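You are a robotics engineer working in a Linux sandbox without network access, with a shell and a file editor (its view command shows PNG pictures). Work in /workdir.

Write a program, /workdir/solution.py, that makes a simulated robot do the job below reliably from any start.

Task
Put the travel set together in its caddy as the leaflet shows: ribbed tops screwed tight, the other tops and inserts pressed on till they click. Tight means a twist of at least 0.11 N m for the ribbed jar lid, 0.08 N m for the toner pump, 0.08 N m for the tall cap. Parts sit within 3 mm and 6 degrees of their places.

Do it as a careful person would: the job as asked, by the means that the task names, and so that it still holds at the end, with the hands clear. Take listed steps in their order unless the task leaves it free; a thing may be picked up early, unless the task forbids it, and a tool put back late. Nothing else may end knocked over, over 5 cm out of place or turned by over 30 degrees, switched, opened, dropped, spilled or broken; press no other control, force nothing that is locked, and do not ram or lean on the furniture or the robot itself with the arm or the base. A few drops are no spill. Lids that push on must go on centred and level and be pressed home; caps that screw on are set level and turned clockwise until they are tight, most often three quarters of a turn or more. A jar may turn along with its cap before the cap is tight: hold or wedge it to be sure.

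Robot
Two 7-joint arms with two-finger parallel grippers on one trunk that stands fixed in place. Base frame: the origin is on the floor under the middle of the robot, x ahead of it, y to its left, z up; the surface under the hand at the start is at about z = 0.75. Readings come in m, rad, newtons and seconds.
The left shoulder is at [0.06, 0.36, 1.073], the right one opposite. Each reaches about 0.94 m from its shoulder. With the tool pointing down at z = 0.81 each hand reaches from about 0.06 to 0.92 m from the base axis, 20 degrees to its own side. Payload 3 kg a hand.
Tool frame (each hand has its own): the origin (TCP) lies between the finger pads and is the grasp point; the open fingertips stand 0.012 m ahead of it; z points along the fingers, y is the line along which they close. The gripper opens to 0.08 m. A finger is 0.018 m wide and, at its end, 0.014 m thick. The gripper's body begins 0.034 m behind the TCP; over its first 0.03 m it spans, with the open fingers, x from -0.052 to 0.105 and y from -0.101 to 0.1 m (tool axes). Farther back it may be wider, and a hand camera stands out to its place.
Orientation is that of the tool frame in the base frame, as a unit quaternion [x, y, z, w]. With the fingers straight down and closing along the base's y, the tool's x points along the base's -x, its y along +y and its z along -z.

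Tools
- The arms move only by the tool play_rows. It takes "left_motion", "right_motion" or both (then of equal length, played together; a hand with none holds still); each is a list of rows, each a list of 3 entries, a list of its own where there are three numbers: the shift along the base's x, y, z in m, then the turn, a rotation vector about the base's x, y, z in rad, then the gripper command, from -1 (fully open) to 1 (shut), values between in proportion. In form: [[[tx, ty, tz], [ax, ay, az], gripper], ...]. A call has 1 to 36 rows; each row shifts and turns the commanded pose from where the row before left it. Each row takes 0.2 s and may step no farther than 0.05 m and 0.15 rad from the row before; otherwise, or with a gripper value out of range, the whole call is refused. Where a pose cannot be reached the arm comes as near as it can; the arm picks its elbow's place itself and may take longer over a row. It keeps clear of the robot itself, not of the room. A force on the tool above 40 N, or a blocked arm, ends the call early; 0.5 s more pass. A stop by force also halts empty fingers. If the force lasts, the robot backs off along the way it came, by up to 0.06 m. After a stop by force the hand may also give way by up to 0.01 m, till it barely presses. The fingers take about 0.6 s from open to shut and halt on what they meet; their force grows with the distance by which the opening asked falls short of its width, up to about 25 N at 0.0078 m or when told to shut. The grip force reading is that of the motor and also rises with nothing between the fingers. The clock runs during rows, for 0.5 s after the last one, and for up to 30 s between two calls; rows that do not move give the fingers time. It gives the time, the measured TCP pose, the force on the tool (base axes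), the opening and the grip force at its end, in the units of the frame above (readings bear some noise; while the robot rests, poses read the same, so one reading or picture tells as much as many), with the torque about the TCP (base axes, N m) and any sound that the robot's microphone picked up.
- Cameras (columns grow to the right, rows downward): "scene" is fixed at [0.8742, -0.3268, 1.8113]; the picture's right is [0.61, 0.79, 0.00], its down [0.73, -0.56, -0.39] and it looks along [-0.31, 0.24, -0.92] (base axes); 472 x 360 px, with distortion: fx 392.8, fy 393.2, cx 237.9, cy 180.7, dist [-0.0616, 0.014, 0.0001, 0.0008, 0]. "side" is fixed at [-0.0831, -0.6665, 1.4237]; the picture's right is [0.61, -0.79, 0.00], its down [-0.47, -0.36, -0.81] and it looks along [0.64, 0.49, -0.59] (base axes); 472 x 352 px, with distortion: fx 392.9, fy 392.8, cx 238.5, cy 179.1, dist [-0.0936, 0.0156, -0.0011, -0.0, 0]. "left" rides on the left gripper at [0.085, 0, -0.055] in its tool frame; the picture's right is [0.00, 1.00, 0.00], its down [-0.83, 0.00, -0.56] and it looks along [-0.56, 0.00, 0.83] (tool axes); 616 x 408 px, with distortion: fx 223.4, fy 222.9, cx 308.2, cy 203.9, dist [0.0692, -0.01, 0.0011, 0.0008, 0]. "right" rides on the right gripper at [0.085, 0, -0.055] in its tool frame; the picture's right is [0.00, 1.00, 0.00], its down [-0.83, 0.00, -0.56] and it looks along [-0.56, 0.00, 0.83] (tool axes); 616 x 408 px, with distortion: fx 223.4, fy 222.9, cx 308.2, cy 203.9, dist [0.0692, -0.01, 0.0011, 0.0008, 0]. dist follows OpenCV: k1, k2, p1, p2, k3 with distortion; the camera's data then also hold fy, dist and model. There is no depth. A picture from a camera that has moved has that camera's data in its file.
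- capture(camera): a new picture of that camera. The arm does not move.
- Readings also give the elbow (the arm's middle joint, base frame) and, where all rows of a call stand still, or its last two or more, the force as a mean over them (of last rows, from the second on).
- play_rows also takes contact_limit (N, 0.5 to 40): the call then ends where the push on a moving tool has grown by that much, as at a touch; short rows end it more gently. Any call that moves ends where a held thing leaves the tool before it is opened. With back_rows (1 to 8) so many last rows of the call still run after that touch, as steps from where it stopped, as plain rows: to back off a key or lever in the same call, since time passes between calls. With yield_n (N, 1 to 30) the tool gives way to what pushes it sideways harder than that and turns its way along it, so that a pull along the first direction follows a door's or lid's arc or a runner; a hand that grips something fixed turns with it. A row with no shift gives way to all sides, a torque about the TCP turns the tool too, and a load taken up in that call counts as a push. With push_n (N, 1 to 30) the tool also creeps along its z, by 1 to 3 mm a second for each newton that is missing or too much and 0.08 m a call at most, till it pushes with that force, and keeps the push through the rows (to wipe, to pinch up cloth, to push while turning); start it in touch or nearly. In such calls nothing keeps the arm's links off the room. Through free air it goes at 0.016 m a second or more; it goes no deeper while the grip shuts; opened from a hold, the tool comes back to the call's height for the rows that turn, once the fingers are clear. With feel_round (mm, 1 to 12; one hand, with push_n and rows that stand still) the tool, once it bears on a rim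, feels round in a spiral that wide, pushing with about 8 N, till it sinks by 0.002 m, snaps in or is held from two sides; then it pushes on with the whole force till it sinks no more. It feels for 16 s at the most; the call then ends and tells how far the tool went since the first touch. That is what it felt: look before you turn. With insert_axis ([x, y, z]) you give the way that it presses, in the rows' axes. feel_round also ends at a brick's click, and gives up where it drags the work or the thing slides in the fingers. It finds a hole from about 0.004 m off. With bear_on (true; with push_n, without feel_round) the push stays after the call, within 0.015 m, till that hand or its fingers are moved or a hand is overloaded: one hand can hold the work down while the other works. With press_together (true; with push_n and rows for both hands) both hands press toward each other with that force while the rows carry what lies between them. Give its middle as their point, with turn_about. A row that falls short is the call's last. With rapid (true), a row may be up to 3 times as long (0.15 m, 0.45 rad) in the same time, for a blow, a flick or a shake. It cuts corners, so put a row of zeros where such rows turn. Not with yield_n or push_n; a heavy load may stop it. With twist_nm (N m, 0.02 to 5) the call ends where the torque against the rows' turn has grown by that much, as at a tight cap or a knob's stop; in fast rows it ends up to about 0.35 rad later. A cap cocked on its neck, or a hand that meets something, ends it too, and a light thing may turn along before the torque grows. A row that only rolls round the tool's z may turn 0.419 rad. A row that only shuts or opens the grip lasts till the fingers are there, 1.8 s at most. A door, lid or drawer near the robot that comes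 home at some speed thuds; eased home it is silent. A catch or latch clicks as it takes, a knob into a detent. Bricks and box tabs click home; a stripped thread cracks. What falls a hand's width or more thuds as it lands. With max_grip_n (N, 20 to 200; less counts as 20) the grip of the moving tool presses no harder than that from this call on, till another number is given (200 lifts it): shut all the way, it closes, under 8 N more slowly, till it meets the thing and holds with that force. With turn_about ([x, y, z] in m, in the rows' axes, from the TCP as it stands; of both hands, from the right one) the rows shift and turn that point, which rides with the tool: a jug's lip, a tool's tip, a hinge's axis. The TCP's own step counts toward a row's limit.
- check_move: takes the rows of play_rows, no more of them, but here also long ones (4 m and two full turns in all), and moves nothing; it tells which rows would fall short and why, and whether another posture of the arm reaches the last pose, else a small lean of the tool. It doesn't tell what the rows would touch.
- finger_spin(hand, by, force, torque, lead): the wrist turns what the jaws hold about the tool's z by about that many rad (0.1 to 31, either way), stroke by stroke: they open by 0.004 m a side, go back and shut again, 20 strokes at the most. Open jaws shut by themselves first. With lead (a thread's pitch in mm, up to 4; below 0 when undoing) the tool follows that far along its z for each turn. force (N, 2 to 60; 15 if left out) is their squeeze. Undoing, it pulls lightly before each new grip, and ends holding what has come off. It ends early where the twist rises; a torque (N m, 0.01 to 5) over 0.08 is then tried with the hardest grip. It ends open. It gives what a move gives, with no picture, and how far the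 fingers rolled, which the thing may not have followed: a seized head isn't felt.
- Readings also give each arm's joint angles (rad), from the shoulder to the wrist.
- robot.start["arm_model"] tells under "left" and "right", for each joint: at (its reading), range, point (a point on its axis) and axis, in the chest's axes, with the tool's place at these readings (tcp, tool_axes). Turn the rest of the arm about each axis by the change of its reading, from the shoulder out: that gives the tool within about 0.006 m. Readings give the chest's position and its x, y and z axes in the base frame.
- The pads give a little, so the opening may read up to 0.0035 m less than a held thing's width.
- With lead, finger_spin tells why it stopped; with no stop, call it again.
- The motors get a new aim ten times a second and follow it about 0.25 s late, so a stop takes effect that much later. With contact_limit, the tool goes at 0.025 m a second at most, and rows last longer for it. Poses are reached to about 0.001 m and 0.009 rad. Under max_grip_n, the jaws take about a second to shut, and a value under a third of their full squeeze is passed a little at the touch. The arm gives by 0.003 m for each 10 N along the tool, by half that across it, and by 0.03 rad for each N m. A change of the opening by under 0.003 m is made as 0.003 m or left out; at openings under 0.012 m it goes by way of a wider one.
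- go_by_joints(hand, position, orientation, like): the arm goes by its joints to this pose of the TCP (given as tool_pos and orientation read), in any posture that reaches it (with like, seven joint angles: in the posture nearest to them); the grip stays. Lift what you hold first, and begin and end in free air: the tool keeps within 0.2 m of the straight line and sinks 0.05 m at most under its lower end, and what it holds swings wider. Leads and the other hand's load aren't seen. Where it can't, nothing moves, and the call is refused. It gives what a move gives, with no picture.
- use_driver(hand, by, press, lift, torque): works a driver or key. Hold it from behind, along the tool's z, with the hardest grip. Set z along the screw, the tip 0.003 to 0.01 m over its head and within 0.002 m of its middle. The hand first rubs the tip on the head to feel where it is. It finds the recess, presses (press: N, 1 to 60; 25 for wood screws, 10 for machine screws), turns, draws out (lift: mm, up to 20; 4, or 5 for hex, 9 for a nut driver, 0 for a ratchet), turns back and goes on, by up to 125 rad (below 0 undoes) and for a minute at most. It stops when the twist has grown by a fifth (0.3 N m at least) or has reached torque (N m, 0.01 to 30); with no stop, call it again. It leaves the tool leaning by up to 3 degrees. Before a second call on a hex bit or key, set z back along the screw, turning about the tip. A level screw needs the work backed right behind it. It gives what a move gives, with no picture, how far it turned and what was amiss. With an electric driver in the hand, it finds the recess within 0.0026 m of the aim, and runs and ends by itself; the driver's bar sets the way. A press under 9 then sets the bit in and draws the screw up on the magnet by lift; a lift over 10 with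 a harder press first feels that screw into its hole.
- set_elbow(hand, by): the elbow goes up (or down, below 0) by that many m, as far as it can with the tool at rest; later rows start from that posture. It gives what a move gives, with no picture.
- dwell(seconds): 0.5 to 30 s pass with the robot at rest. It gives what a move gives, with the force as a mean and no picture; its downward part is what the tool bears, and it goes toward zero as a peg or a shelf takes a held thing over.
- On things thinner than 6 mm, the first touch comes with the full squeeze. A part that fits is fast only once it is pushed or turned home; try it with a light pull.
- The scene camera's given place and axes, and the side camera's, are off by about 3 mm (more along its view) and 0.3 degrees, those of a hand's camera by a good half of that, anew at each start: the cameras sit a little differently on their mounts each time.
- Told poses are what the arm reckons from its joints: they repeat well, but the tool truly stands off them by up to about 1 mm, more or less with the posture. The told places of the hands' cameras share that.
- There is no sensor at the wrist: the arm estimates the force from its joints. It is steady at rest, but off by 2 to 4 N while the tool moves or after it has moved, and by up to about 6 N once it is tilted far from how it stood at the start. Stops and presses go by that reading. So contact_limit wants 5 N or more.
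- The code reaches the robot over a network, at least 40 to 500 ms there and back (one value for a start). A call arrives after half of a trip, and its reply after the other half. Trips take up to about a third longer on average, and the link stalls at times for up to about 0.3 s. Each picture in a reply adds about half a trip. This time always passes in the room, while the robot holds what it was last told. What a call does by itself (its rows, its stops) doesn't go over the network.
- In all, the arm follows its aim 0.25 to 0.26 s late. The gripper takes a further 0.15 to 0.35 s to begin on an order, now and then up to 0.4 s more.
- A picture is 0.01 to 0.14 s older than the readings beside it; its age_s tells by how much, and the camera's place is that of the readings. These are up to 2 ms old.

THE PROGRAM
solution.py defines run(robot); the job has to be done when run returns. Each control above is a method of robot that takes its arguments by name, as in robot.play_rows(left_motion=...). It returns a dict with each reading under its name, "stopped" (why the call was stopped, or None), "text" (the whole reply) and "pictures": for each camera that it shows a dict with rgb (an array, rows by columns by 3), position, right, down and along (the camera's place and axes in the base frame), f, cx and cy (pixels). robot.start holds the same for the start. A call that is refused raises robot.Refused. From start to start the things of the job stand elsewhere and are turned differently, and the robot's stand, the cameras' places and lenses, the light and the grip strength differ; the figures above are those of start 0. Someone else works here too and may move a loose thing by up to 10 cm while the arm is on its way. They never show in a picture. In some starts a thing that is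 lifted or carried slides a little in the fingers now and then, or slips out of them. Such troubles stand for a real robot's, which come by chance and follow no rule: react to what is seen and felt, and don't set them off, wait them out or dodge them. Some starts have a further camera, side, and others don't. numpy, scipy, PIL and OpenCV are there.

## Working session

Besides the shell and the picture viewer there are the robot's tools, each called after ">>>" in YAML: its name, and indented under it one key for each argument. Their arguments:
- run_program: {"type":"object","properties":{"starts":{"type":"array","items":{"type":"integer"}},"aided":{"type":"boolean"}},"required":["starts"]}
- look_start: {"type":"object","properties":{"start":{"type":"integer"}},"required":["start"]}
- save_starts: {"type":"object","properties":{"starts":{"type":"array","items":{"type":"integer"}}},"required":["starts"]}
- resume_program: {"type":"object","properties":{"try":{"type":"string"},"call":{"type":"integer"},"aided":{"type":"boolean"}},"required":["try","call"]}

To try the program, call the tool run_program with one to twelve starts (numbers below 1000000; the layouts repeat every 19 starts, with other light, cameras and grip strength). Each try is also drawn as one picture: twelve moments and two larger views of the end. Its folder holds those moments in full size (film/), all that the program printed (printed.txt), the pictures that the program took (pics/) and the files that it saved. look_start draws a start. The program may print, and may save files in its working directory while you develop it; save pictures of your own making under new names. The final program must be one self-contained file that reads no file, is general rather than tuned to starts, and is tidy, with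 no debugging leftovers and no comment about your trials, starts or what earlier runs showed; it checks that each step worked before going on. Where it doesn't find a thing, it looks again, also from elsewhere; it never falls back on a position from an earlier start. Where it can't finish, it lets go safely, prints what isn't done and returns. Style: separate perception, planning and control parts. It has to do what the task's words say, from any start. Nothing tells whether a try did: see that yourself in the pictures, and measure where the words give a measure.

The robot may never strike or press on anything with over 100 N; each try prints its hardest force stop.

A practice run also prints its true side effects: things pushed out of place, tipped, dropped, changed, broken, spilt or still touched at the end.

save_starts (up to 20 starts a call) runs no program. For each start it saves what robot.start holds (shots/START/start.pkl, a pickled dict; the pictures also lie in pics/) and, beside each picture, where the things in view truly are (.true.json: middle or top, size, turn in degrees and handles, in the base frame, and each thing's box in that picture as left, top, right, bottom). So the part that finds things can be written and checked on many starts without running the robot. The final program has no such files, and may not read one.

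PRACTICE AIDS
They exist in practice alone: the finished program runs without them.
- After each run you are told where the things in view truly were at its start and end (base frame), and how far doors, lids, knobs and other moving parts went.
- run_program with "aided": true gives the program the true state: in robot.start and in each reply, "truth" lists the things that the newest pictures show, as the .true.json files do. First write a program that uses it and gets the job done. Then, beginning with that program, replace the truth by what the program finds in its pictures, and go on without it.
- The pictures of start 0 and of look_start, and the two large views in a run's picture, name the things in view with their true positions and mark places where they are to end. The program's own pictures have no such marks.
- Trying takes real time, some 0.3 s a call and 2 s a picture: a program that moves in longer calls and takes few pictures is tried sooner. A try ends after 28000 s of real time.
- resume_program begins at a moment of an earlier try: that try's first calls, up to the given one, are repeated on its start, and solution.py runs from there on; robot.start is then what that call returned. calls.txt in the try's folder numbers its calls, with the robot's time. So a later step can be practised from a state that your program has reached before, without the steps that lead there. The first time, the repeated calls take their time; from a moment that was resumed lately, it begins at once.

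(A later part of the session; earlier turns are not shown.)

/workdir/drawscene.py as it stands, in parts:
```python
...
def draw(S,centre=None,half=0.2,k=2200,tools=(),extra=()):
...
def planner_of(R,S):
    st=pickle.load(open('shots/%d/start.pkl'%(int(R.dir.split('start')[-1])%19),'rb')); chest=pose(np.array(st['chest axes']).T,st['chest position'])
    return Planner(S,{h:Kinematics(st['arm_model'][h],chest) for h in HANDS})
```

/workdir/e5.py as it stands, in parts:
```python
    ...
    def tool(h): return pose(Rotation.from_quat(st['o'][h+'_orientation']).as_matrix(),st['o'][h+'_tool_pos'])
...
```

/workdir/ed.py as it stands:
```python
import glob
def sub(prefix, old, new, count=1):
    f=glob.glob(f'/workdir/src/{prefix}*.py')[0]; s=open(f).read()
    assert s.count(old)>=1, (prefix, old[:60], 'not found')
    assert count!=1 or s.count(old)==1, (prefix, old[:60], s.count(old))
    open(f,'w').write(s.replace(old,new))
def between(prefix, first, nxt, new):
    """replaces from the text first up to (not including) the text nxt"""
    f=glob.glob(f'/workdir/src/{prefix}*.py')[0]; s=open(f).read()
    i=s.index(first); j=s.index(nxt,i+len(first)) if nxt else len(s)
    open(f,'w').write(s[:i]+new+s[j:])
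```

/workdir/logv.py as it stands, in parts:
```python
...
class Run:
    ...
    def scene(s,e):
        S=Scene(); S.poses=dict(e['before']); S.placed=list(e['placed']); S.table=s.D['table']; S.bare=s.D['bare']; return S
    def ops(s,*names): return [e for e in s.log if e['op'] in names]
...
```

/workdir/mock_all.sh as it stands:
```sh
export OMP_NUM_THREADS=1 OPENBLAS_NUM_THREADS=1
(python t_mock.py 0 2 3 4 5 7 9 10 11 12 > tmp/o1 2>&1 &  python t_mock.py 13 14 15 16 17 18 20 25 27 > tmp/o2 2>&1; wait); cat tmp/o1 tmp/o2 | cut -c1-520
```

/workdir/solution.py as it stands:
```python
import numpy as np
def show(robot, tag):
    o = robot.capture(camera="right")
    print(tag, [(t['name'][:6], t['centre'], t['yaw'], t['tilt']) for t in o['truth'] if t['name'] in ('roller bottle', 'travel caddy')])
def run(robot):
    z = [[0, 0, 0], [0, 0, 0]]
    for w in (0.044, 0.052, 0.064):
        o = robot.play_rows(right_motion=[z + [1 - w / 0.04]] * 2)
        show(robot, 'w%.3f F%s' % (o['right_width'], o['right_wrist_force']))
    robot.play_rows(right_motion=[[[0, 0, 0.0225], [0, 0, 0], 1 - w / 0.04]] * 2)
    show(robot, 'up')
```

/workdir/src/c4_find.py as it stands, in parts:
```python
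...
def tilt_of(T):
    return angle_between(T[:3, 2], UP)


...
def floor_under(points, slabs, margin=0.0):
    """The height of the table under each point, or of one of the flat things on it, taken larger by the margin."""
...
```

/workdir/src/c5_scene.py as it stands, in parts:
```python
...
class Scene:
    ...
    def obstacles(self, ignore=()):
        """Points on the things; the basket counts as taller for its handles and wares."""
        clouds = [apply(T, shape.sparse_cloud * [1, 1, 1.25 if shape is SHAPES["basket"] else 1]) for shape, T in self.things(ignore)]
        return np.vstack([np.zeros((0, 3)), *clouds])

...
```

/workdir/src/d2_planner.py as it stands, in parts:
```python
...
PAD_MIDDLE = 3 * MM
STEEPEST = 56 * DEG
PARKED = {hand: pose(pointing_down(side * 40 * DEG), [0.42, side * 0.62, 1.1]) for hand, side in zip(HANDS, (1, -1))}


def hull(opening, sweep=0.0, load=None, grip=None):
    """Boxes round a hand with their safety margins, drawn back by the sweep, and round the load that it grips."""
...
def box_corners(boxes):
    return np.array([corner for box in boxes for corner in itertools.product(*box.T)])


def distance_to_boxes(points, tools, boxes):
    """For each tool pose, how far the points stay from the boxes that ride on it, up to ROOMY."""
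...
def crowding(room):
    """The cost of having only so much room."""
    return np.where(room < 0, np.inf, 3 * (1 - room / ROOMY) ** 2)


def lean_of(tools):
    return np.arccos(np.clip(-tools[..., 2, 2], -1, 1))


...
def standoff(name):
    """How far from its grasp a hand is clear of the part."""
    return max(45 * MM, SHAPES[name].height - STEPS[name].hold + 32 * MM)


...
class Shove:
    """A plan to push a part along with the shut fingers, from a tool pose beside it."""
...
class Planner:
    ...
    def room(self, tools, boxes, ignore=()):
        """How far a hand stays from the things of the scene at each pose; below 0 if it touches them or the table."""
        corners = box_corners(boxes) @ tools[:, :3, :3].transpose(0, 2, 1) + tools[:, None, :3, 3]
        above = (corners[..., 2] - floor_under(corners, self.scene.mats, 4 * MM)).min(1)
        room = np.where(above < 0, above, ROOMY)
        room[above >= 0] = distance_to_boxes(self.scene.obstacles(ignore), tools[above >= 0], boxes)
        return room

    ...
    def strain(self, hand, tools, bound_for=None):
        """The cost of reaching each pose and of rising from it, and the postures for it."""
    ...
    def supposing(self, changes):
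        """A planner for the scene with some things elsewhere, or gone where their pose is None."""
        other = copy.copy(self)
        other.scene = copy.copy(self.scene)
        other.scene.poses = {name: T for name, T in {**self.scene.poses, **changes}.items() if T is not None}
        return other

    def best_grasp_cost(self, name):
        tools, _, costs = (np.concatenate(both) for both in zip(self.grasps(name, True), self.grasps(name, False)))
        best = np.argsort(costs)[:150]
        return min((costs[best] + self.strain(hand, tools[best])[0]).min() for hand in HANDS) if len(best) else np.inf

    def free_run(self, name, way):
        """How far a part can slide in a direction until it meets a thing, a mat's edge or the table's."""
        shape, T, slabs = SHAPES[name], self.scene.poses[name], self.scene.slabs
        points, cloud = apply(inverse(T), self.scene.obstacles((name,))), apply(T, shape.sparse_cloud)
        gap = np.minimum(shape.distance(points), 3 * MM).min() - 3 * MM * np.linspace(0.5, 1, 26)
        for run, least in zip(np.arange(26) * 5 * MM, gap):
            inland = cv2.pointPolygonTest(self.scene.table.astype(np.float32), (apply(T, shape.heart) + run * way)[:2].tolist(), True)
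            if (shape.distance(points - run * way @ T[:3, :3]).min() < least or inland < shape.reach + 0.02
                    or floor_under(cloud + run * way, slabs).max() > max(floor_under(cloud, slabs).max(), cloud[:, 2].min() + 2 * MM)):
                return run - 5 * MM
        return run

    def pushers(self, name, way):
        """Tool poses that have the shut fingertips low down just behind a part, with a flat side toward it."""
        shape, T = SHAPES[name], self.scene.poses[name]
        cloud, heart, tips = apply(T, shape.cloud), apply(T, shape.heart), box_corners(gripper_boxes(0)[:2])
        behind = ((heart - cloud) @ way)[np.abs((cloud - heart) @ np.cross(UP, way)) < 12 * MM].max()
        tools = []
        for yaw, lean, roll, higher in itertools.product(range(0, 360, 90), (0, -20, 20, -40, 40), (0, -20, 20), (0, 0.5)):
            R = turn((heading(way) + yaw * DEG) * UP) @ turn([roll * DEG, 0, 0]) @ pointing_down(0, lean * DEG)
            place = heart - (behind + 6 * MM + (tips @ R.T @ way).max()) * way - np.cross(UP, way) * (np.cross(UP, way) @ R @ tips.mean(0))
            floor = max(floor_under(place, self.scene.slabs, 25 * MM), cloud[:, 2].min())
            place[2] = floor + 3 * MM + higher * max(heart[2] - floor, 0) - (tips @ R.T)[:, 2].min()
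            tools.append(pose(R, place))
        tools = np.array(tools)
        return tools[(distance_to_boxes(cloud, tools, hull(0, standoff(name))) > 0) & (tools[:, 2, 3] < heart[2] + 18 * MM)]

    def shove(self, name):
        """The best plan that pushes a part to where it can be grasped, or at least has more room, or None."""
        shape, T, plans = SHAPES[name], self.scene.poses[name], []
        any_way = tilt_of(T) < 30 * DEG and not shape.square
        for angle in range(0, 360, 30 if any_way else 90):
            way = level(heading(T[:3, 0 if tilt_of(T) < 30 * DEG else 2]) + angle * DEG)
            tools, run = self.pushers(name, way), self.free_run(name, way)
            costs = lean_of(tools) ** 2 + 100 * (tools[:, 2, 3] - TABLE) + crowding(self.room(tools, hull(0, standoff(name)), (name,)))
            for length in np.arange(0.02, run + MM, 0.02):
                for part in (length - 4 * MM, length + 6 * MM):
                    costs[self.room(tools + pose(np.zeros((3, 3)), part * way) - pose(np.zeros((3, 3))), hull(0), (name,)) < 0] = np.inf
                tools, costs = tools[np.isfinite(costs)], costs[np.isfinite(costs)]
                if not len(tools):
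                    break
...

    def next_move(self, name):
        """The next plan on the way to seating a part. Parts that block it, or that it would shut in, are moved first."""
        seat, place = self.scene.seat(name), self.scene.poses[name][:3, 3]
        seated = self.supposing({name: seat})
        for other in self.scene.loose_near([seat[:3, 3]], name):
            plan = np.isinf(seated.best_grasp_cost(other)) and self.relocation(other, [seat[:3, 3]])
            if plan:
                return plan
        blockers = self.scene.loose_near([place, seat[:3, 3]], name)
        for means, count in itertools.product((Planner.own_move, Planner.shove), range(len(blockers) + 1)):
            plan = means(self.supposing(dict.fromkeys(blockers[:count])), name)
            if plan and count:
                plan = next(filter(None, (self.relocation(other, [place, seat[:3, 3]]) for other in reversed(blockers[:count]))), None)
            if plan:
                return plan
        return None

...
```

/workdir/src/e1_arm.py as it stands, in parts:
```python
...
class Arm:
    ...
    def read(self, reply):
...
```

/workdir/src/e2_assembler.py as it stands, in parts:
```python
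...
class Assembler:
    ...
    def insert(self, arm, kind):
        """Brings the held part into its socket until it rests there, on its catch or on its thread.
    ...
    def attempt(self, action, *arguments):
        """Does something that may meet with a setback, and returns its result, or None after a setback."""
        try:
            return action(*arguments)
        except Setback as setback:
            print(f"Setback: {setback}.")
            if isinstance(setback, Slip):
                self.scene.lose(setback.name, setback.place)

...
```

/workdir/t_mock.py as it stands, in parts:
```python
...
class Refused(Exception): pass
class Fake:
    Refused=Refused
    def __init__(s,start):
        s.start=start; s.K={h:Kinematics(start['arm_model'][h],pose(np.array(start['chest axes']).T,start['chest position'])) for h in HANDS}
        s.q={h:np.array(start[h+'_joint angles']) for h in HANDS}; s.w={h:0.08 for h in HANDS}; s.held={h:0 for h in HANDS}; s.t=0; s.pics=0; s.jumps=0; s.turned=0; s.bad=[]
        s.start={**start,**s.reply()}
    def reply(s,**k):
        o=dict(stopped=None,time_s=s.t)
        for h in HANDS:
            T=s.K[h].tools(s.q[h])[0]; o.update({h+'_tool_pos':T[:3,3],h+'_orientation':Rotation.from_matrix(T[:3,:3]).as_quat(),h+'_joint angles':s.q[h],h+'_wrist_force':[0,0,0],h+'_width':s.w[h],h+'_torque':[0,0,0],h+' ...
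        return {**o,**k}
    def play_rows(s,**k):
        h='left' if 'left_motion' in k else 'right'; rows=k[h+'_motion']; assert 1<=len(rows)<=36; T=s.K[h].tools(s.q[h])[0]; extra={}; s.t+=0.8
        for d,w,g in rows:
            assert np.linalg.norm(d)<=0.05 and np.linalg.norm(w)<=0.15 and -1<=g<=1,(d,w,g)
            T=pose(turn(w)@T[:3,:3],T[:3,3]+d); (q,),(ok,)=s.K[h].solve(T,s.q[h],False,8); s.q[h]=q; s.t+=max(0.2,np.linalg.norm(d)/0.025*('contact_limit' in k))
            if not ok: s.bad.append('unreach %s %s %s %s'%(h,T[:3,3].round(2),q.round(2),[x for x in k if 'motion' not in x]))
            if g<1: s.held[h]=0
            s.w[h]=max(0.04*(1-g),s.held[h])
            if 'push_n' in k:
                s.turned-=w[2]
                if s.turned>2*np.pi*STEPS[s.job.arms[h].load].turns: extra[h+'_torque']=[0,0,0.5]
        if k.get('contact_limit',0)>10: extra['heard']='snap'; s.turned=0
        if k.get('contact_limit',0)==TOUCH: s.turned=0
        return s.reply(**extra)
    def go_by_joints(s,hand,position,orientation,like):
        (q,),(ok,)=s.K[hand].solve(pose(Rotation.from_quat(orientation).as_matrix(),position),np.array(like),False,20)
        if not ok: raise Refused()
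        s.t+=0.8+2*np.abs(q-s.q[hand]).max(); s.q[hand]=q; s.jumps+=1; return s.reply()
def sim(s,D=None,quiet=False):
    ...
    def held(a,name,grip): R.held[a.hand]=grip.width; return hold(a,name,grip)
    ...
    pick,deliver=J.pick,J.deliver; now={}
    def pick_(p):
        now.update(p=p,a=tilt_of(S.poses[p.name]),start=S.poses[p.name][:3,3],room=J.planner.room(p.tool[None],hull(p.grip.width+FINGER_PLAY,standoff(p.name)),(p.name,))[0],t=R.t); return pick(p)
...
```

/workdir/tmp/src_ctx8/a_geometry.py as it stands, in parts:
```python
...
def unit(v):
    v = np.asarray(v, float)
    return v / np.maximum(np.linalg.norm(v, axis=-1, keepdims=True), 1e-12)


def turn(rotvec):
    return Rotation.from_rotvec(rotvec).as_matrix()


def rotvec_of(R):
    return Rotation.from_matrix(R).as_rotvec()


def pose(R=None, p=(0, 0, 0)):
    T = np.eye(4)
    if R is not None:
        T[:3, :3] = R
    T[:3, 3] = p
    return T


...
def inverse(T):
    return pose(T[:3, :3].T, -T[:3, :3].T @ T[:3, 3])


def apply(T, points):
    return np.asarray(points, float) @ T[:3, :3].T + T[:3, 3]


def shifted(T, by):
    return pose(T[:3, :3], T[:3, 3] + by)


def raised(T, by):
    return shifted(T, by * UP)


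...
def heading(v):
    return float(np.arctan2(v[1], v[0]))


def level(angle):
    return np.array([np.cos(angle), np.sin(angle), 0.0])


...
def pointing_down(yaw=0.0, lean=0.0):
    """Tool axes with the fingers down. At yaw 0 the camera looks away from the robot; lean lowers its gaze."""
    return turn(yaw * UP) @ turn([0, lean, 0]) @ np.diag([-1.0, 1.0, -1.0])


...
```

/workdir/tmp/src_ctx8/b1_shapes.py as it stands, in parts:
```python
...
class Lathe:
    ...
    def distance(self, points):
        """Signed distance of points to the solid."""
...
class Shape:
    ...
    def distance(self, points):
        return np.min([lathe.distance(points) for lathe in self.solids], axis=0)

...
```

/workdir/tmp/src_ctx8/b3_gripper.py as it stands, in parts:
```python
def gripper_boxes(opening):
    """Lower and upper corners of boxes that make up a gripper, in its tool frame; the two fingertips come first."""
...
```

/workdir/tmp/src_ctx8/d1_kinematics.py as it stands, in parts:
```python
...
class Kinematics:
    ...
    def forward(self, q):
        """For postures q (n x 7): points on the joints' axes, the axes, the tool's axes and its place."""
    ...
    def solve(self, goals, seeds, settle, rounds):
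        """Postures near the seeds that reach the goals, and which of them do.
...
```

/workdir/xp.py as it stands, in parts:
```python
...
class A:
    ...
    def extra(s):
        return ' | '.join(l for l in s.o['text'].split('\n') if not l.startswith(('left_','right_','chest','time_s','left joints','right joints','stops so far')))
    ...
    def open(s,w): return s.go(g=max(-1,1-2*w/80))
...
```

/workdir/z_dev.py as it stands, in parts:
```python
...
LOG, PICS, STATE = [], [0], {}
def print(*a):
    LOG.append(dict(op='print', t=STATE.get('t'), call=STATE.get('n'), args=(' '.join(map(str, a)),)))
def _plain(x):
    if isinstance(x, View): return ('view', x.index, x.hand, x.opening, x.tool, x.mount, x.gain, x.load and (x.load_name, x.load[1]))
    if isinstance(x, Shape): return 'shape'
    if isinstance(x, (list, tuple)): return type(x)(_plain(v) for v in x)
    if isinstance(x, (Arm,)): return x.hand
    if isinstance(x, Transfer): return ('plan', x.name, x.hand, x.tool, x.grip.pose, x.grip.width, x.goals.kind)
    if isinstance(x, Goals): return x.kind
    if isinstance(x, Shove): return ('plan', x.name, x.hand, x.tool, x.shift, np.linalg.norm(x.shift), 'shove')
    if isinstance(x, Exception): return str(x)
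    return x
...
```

```bash
cd /workdir && cat > tmp/edit3.py <<'EOF'
import sys; sys.path.insert(0,'/workdir')
from ed import *
between('d2','    def free_run','    def next_move','''    def free_run(self, name, way):
        """How far a part can slide in a direction until it meets a thing, a mat's edge or the table's."""
        shape, T, slabs = SHAPES[name], self.scene.poses[name], self.scene.slabs
        points, cloud = apply(inverse(T), self.scene.obstacles((name,))), apply(T, shape.sparse_cloud)
        gap = min(shape.distance(points).min(), 5 * MM) - 2 * MM
        floor = max(floor_under(cloud, slabs).max(), cloud[:, 2].min() + 2 * MM)
        for run in np.arange(0, 0.15, 5 * MM):
            inland = cv2.pointPolygonTest(self.scene.table.astype(np.float32), (apply(T, shape.heart) + run * way)[:2].tolist(), True)
            if (shape.distance(points - run * way @ T[:3, :3]).min() < gap or inland < shape.reach + 0.02
                    or floor_under(cloud + run * way, slabs).max() > floor):
                break
        return run - 5 * MM

    def pushers(self, name, way):
        """Tool poses that have the shut fingertips low down just behind a part, with a flat side toward it."""
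        shape, T, across = SHAPES[name], self.scene.poses[name], np.cross(UP, way)
        cloud, heart, tips = apply(T, shape.cloud), apply(T, shape.heart), box_corners(gripper_boxes(0)[:2])
        behind = ((heart - cloud) @ way)[np.abs((cloud - heart) @ across) < 12 * MM].max()
        tools = []
        for yaw, lean, roll in itertools.product(range(0, 360, 90), (0, -20, 20, -40, 40), (0, -20, 20)):
            R = turn((heading(way) + yaw * DEG) * UP) @ turn([roll * DEG, 0, 0]) @ pointing_down(0, lean * DEG)
            corners = tips @ R.T
            place = heart - (behind + SHOVE_GAP + (corners @ way).max()) * way - (corners.mean(0) @ across) * across
            floor = max(floor_under(place, self.scene.slabs[:-1], 25 * MM), cloud[:, 2].min())
            lows = np.arange(floor + 3 * MM, max(heart[2], floor + 4 * MM), 6 * MM)
            tools += [pose(R, [*place[:2], low - corners[:, 2].min()]) for low in lows]
        tools = np.array(tools)
        return tools[distance_to_boxes(cloud, tools, hull(0, standoff(name))) > 0]

    def shoves(self, name, way):
        """The plans for pushing a part ever farther in a direction, with their costs.

        A push may fall short, so it is judged by the worse of its last two stages."""
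        shape, T, tools = SHAPES[name], self.scene.poses[name], self.pushers(name, way)
        costs = lean_of(tools) ** 2 + 100 * (tools[:, 2, 3] - TABLE) + crowding(self.room(tools, hull(0, standoff(name)), (name,)))
        before = HOPELESS
        for length in np.arange(0.015, self.free_run(name, way) - SHOVE_GAP, 0.015):
            ends, there = tools.copy(), shifted(T, length * way)
            ends[:, :3, 3] += (length + SHOVE_GAP) * way
            fine = np.isfinite(costs) & (self.room(ends, hull(0), (name,)) > 0)
            tools, ends, costs = tools[fine], ends[fine], costs[fine]
            if not fine.any():
                return
            clearance = shape.distance(apply(inverse(there), self.scene.obstacles((name,)))).min()
            after = min(self.supposing({name: there}).best_grasp_cost(name), HOPELESS)
            outcome, before = (after + max(before, after)) / 2 - 300 * min(clearance, 0.03) + 15 * length, after
            for hand in HANDS:
                total = outcome + costs + self.strain(hand, tools)[0] + self.strain(hand, ends)[0]
                if np.isfinite(total.min()):
                    yield total.min(), Shove(name, hand, tools[total.argmin()], (length + SHOVE_GAP) * way)

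    def shove(self, name):
        """The best plan that pushes a part to where it can be grasped, or at least has more room, or None."""
        T = self.scene.poses[name]
        standing = tilt_of(T) < 30 * DEG
        angles = heading(T[:3, 0 if standing else 2]) + np.arange(0, 360, 30 if standing and not SHAPES[name].square else 90) * DEG
        plans = [plan for angle in angles for plan in self.shoves(name, level(angle))]
        return min(plans, key=lambda plan: plan[0])[1] if plans else None

''')
sub('d2','''STEEPEST = 56 * DEG
''','''STEEPEST = 56 * DEG
SHOVE_GAP = 6 * MM
HOPELESS = 40  # the cost of a place where a part cannot be grasped
''')
EOF
python tmp/edit3.py
cat > t.py <<'EOF'
from drawscene import *
ims=[]
for r,name in (('31_3','toner bottle'),('29_13','brush handle')):
    R=Run(r); es=[e for e in R.ops('next_move') if e['args'][0]==name and e.get('result') is None]
    if not es: es=[e for e in R.ops('next_move') if e['args'][0]==name]
    e=es[0] if r=='31_3' else es[-1]; S=R.scene(e); P=planner_of(R,S); t0=time.time(); p=P.next_move(name); print(r,time.time()-t0,type(p).__name__,p and (p.name,p.hand,p.tool[:3,3],lean_of(p.tool)/DEG,getattr(p,'shift',None)))
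    T=S.poses[name]; print(' tilt',tilt_of(T)/DEG,T[:3,3])
    for a in range(0,360,90):
        way=level(heading(T[:3,2])+a*DEG); print('  way',way,P.free_run(name,way),[(round(c,1),q.hand[0],round(np.linalg.norm(q.shift)*1000)) for c,q in P.shoves(name,way)])
    ims.append(draw(S,T[:3,3],0.17,1800,[(p.tool,0)] if p else (),[(name,shifted(T,p.shift-SHOVE_GAP*unit(p.shift)))] if isinstance(p,Shove) else ()))
cv2.imwrite('tmp/a.png',np.hstack(ims)[...,::-1])
EOF
python t.py
```

```text
31_3 9.58145785331726 Shove ('toner bottle', 'left', array([0.61, 0.2 , 0.79]), np.float64(19.999999999999975), array([0.  , 0.05, 0.  ]))
 tilt 90.01251334217157 [0.61 0.22 0.77]
  way [0.08 1.   0.  ] 0.065 [(np.float64(23.6), 'l', 21), (np.float64(25.1), 'r', 21), (np.float64(5.2), 'l', 36), (np.float64(6.2), 'r', 36), (np.float64(5.1), 'l', 51), (np.float64(5.7), 'r', 51)]
  way [-1.    0.08  0.  ] 0.0 []
  way [-0.08 -1.    0.  ] 0.13999999999999999 [(np.float64(42.2), 'l', 21), (np.float64(42.4), 'l', 36), (np.float64(41.7), 'l', 51), (np.float64(39.3), 'l', 66), (np.float64(36.5), 'l', 81), (np.float64(35.4), 'l', 96), (np.float64(21.8), 'l', 111), (np.float64(7.0), 'l', 126)]
  way [ 1.   -0.08  0.  ] 0.035 []
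29_13 9.52968978881836 Transfer ('talc shaker', 'right', array([ 0.42, -0.31,  0.8 ]), np.float64(14.993772335611151), None)
 tilt 89.99933845876086 [ 0.46 -0.21  0.76]
  way [-0.04  1.    0.  ] 0.13999999999999999 []
  way [-1.   -0.04  0.  ] 0.015 []
  way [ 0.04 -1.    0.  ] 0.005 []
  way [1.   0.04 0.  ] 0.035 []
```

View /workdir/tmp/a.png

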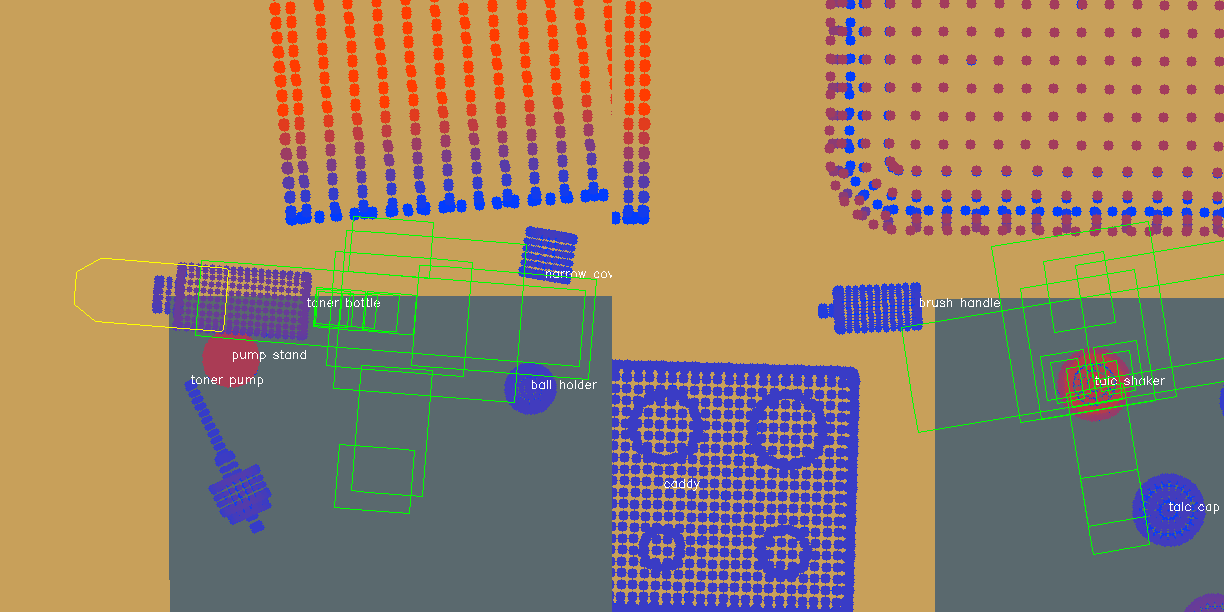

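```bash
cd /workdir && python - <<'EOF'
s=open('t_mock.py').read()
s=s.replace("""            if g<1: s.held[h]=0
""","""            if g<1 and 0.04*(1-g)>s.held[h]: s.held[h]=0
""")
s=s.replace("""                s.turned-=w[2]
                if s.turned>2*np.pi*STEPS[s.job.arms[h].load].turns: extra[h+'_torque']=[0,0,0.5]
""","""                s.turned-=w[2]
                if s.turned>2*np.pi*STEPS[s.job.arms[h].load].turns: extra[h+'_torque']=[0,0,0.5]
                else: T=raised(T,w[2]*0.003/2/np.pi); (q,),_=s.K[h].solve(raised(T,-0.001),s.q[h],False,8); (s.q[h],),_=s.K[h].solve(T,q,False,0) if 0 else s.K[h].solve(raised(T,-0.0),raised_seed(s.K[h],T,q),False,0)
""")
s=s.replace("class Fake:","""def raised_seed(K,T,q):
    for _ in range(3):
        points,axes,R,p=K.forward(q); e=np.r_[T[:3,3]-p[0],0.3*rotvec_of(T[:3,:3]@R[0].T)]; J=np.concatenate([np.cross(axes,p[:,None]-points),0.3*axes],2)[0].T; q=q+np.linalg.pinv(J)@e
    return q
class Fake:""")
s=s.replace("(q,),_=s.K[h].solve(raised(T,-0.001),s.q[h],False,8); (s.q[h],),_=s.K[h].solve(T,q,False,0) if 0 else s.K[h].solve(raised(T,-0.0),raised_seed(s.K[h],T,q),False,0)","s.q[h]=raised_seed(s.K[h],T,q)")
s=s.replace("(q,),(ok,)=s.K[h].solve(T,s.q[h],False,8); s.q[h]=q;","(q,),(ok,)=s.K[h].solve(T,s.q[h],False,8); s.q[h]=q=raised_seed(s.K[h],T,q) if ok else q;")
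s=s.replace("    def pick_(p):","    J.shove=lambda p:(out.append('SHOVE '+p.name),S.put(p.name,shifted(S.poses[p.name],p.shift)))\n    def pick_(p):")
open('t_mock.py','w').write(s)
EOF
time bash mock_all.sh
```

```text
0 cpu 22 t 851 pics 108 jumps 8   balm cap:l 87>0f w20 5cm | toner pump:r 90>0s w27 16cm | THE TRAVEL SET IS COMPLETE.
2 cpu 13 t 775 pics 103 jumps 3   toner pump:r 89>0s w27 6cm | THE TRAVEL SET IS COMPLETE.
3 cpu 25 t 899 pics 111 jumps 8   toner pump:r 90>0s w27 3cm | narrow cover:l 91>90f w26 14cm | narrow cover:r 90>0f w26 10cm | THE TRAVEL SET IS COMPLETE.
4 cpu 35 t 917 pics 115 jumps 6   brush handle:r 91>90f w54 9cm | brush handle:r 90>0f w23 14cm | toner bottle:l 71>0f w35 9cm | toner pump:l 90>90f w3 13cm | toner pump:l 90>0s w27 9cm | THE TRAVEL SET IS COMPLETE.
5 cpu 110 t 941 pics 117 jumps 11   wide cover:r 63>90f w32 16cm | wide cover:r 90>0f w32 6cm | balm cap:l 0>0f w20 9cm | toner pump:l 87>90f w3 23cm | toner pump:l 90>0s w27 16cm | THE TRAVEL SET IS COMPLETE.
7 cpu 23 t 920 pics 109 jumps 5   slow jar lid 115 | toner pump:l 89>90f w3 31cm | toner pump:r 90>0s w27 21cm | talc cap:r 0>0f w37 9cm | THE TRAVEL SET IS COMPLETE.
9 cpu 44 t 939 pics 115 jumps 8   roller bottle:l 89>90f w34 11cm | roller bottle:r 90>0f w34 3cm | sifter:r 0>0f w32 7cm | toner pump:l 89>90f w27 24cm | toner pump:l 90>0s w27 23cm | THE TRAVEL SET IS COMPLETE.
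10 cpu 16 t 815 pics 106 jumps 4   toner pump:l 90>90f w27 6cm | toner pump:r 90>0s w27 12cm | THE TRAVEL SET IS COMPLETE.
11 cpu 51 t 897 pics 111 jumps 7   brush handle:r 50>0f w23 34cm | balm cap:l 87>0f w20 7cm | toner pump:l 90>0s w27 5cm | THE TRAVEL SET IS COMPLETE.
12 cpu 21 t 896 pics 112 jumps 6   tight balm cap 0.5 | roller bottle:l 68>0f w34 15cm | tight roller bottle 0.7 | toner pump:l 84>90f w27 16cm | toner pump:l 90>90f w27 5cm | toner pump:l 90>0s w27 22cm | THE TRAVEL SET IS COMPLETE.
13 cpu 29 t 922 pics 118 jumps 12   brush handle:r 90>90f w54 34cm | brush handle:r 90>0f w23 11cm | brush head:r 0>0f w31 15cm | wide cover:r 0>0f w32 19cm | toner pump:l 91>90f w27 15cm | toner pump:r 90>0s w27 18cm | THE TRAVEL SET IS COMPLETE.
14 cpu 18 t 833 pics 109 jumps 5   roller ball:r 0>0f w20 23cm | tight roller ball 0.1 | ball holder:l 15>0f w26 4cm | toner pump:l 88>0s w27 26cm | THE TRAVEL SET IS COMPLETE.
15 cpu 24 t 880 pics 112 jumps 7   tight square jar 0.4 | toner pump:l 103>90f w27 14cm | toner pump:l 90>0n w27 39cm | pump button:l 0>0f w18 12cm | narrow cover:l 15>0f w26 16cm | THE TRAVEL SET IS COMPLETE.
16 cpu 30 t 858 pics 108 jumps 6   balm cap:l 85>0f w20 5cm | toner pump:l 89>0s w27 13cm | THE TRAVEL SET IS COMPLETE.
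17 cpu 34 t 929 pics 114 jumps 10   lip balm:r 90>90f w19 56cm | lip balm:r 90>0f w19 2cm | balm cap:l 87>0f w20 20cm | toner pump:r 89>0s w27 7cm | THE TRAVEL SET IS COMPLETE.
18 cpu 16 t 810 pics 103 jumps 4   toner pump:l 94>0s w27 5cm | THE TRAVEL SET IS COMPLETE.
20 cpu 17 t 830 pics 106 jumps 4   toner pump:l 89>90f w3 14cm | toner pump:l 90>0s w27 19cm | THE TRAVEL SET IS COMPLETE.
25 cpu 59 t 902 pics 114 jumps 5   toner bottle:l 0>0f w35 23cm | tight square jar 1.7 | talc shaker:r 58>0f w38 36cm | toner pump:l 90>0s w27 5cm | narrow cover:l 89>0f w26 15cm | THE TRAVEL SET IS COMPLETE.
27 cpu 31 t 921 pics 111 jumps 10   tight square jar 1.8 | toner pump:l 88>90f w27 23cm | toner pump:r 90>0s w27 20cm | slow toner pump 90 | narrow cover:l 89>0f w26 5cm | THE TRAVEL SET IS COMPLETE.
real	5m59.268s
user	10m12.214s
sys	0m1.171s
```

```bash
cd /workdir && python - <<'EOF'
from ed import *
sub('e2','''        """Does something that may meet with a setback, and returns its result, or None after a setback."""
        try:
            return action(*arguments)
        except Setback as setback:
''','''        """Does something that may go wrong in any way, and returns its result, or None if it did go wrong."""
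        try:
            return action(*arguments)
        except Exception as setback:
''')
s=open('z_dev.py').read()
s=s.replace("""def _plain(x):""","""    import sys
    x = sys.exc_info()[1]
    if x is not None and not isinstance(x, Setback): LOG[-1]['args'] = ('CRASH ' + traceback.format_exc()[-900:],)
def _plain(x):""")
open('z_dev.py','w').write(s)
EOF
cat src/*.py z_dev.py > solution.py && python -c "import ast;ast.parse(open('solution.py').read())" && cp -r src tmp/src_ctx9
```

```text
(no output)
```

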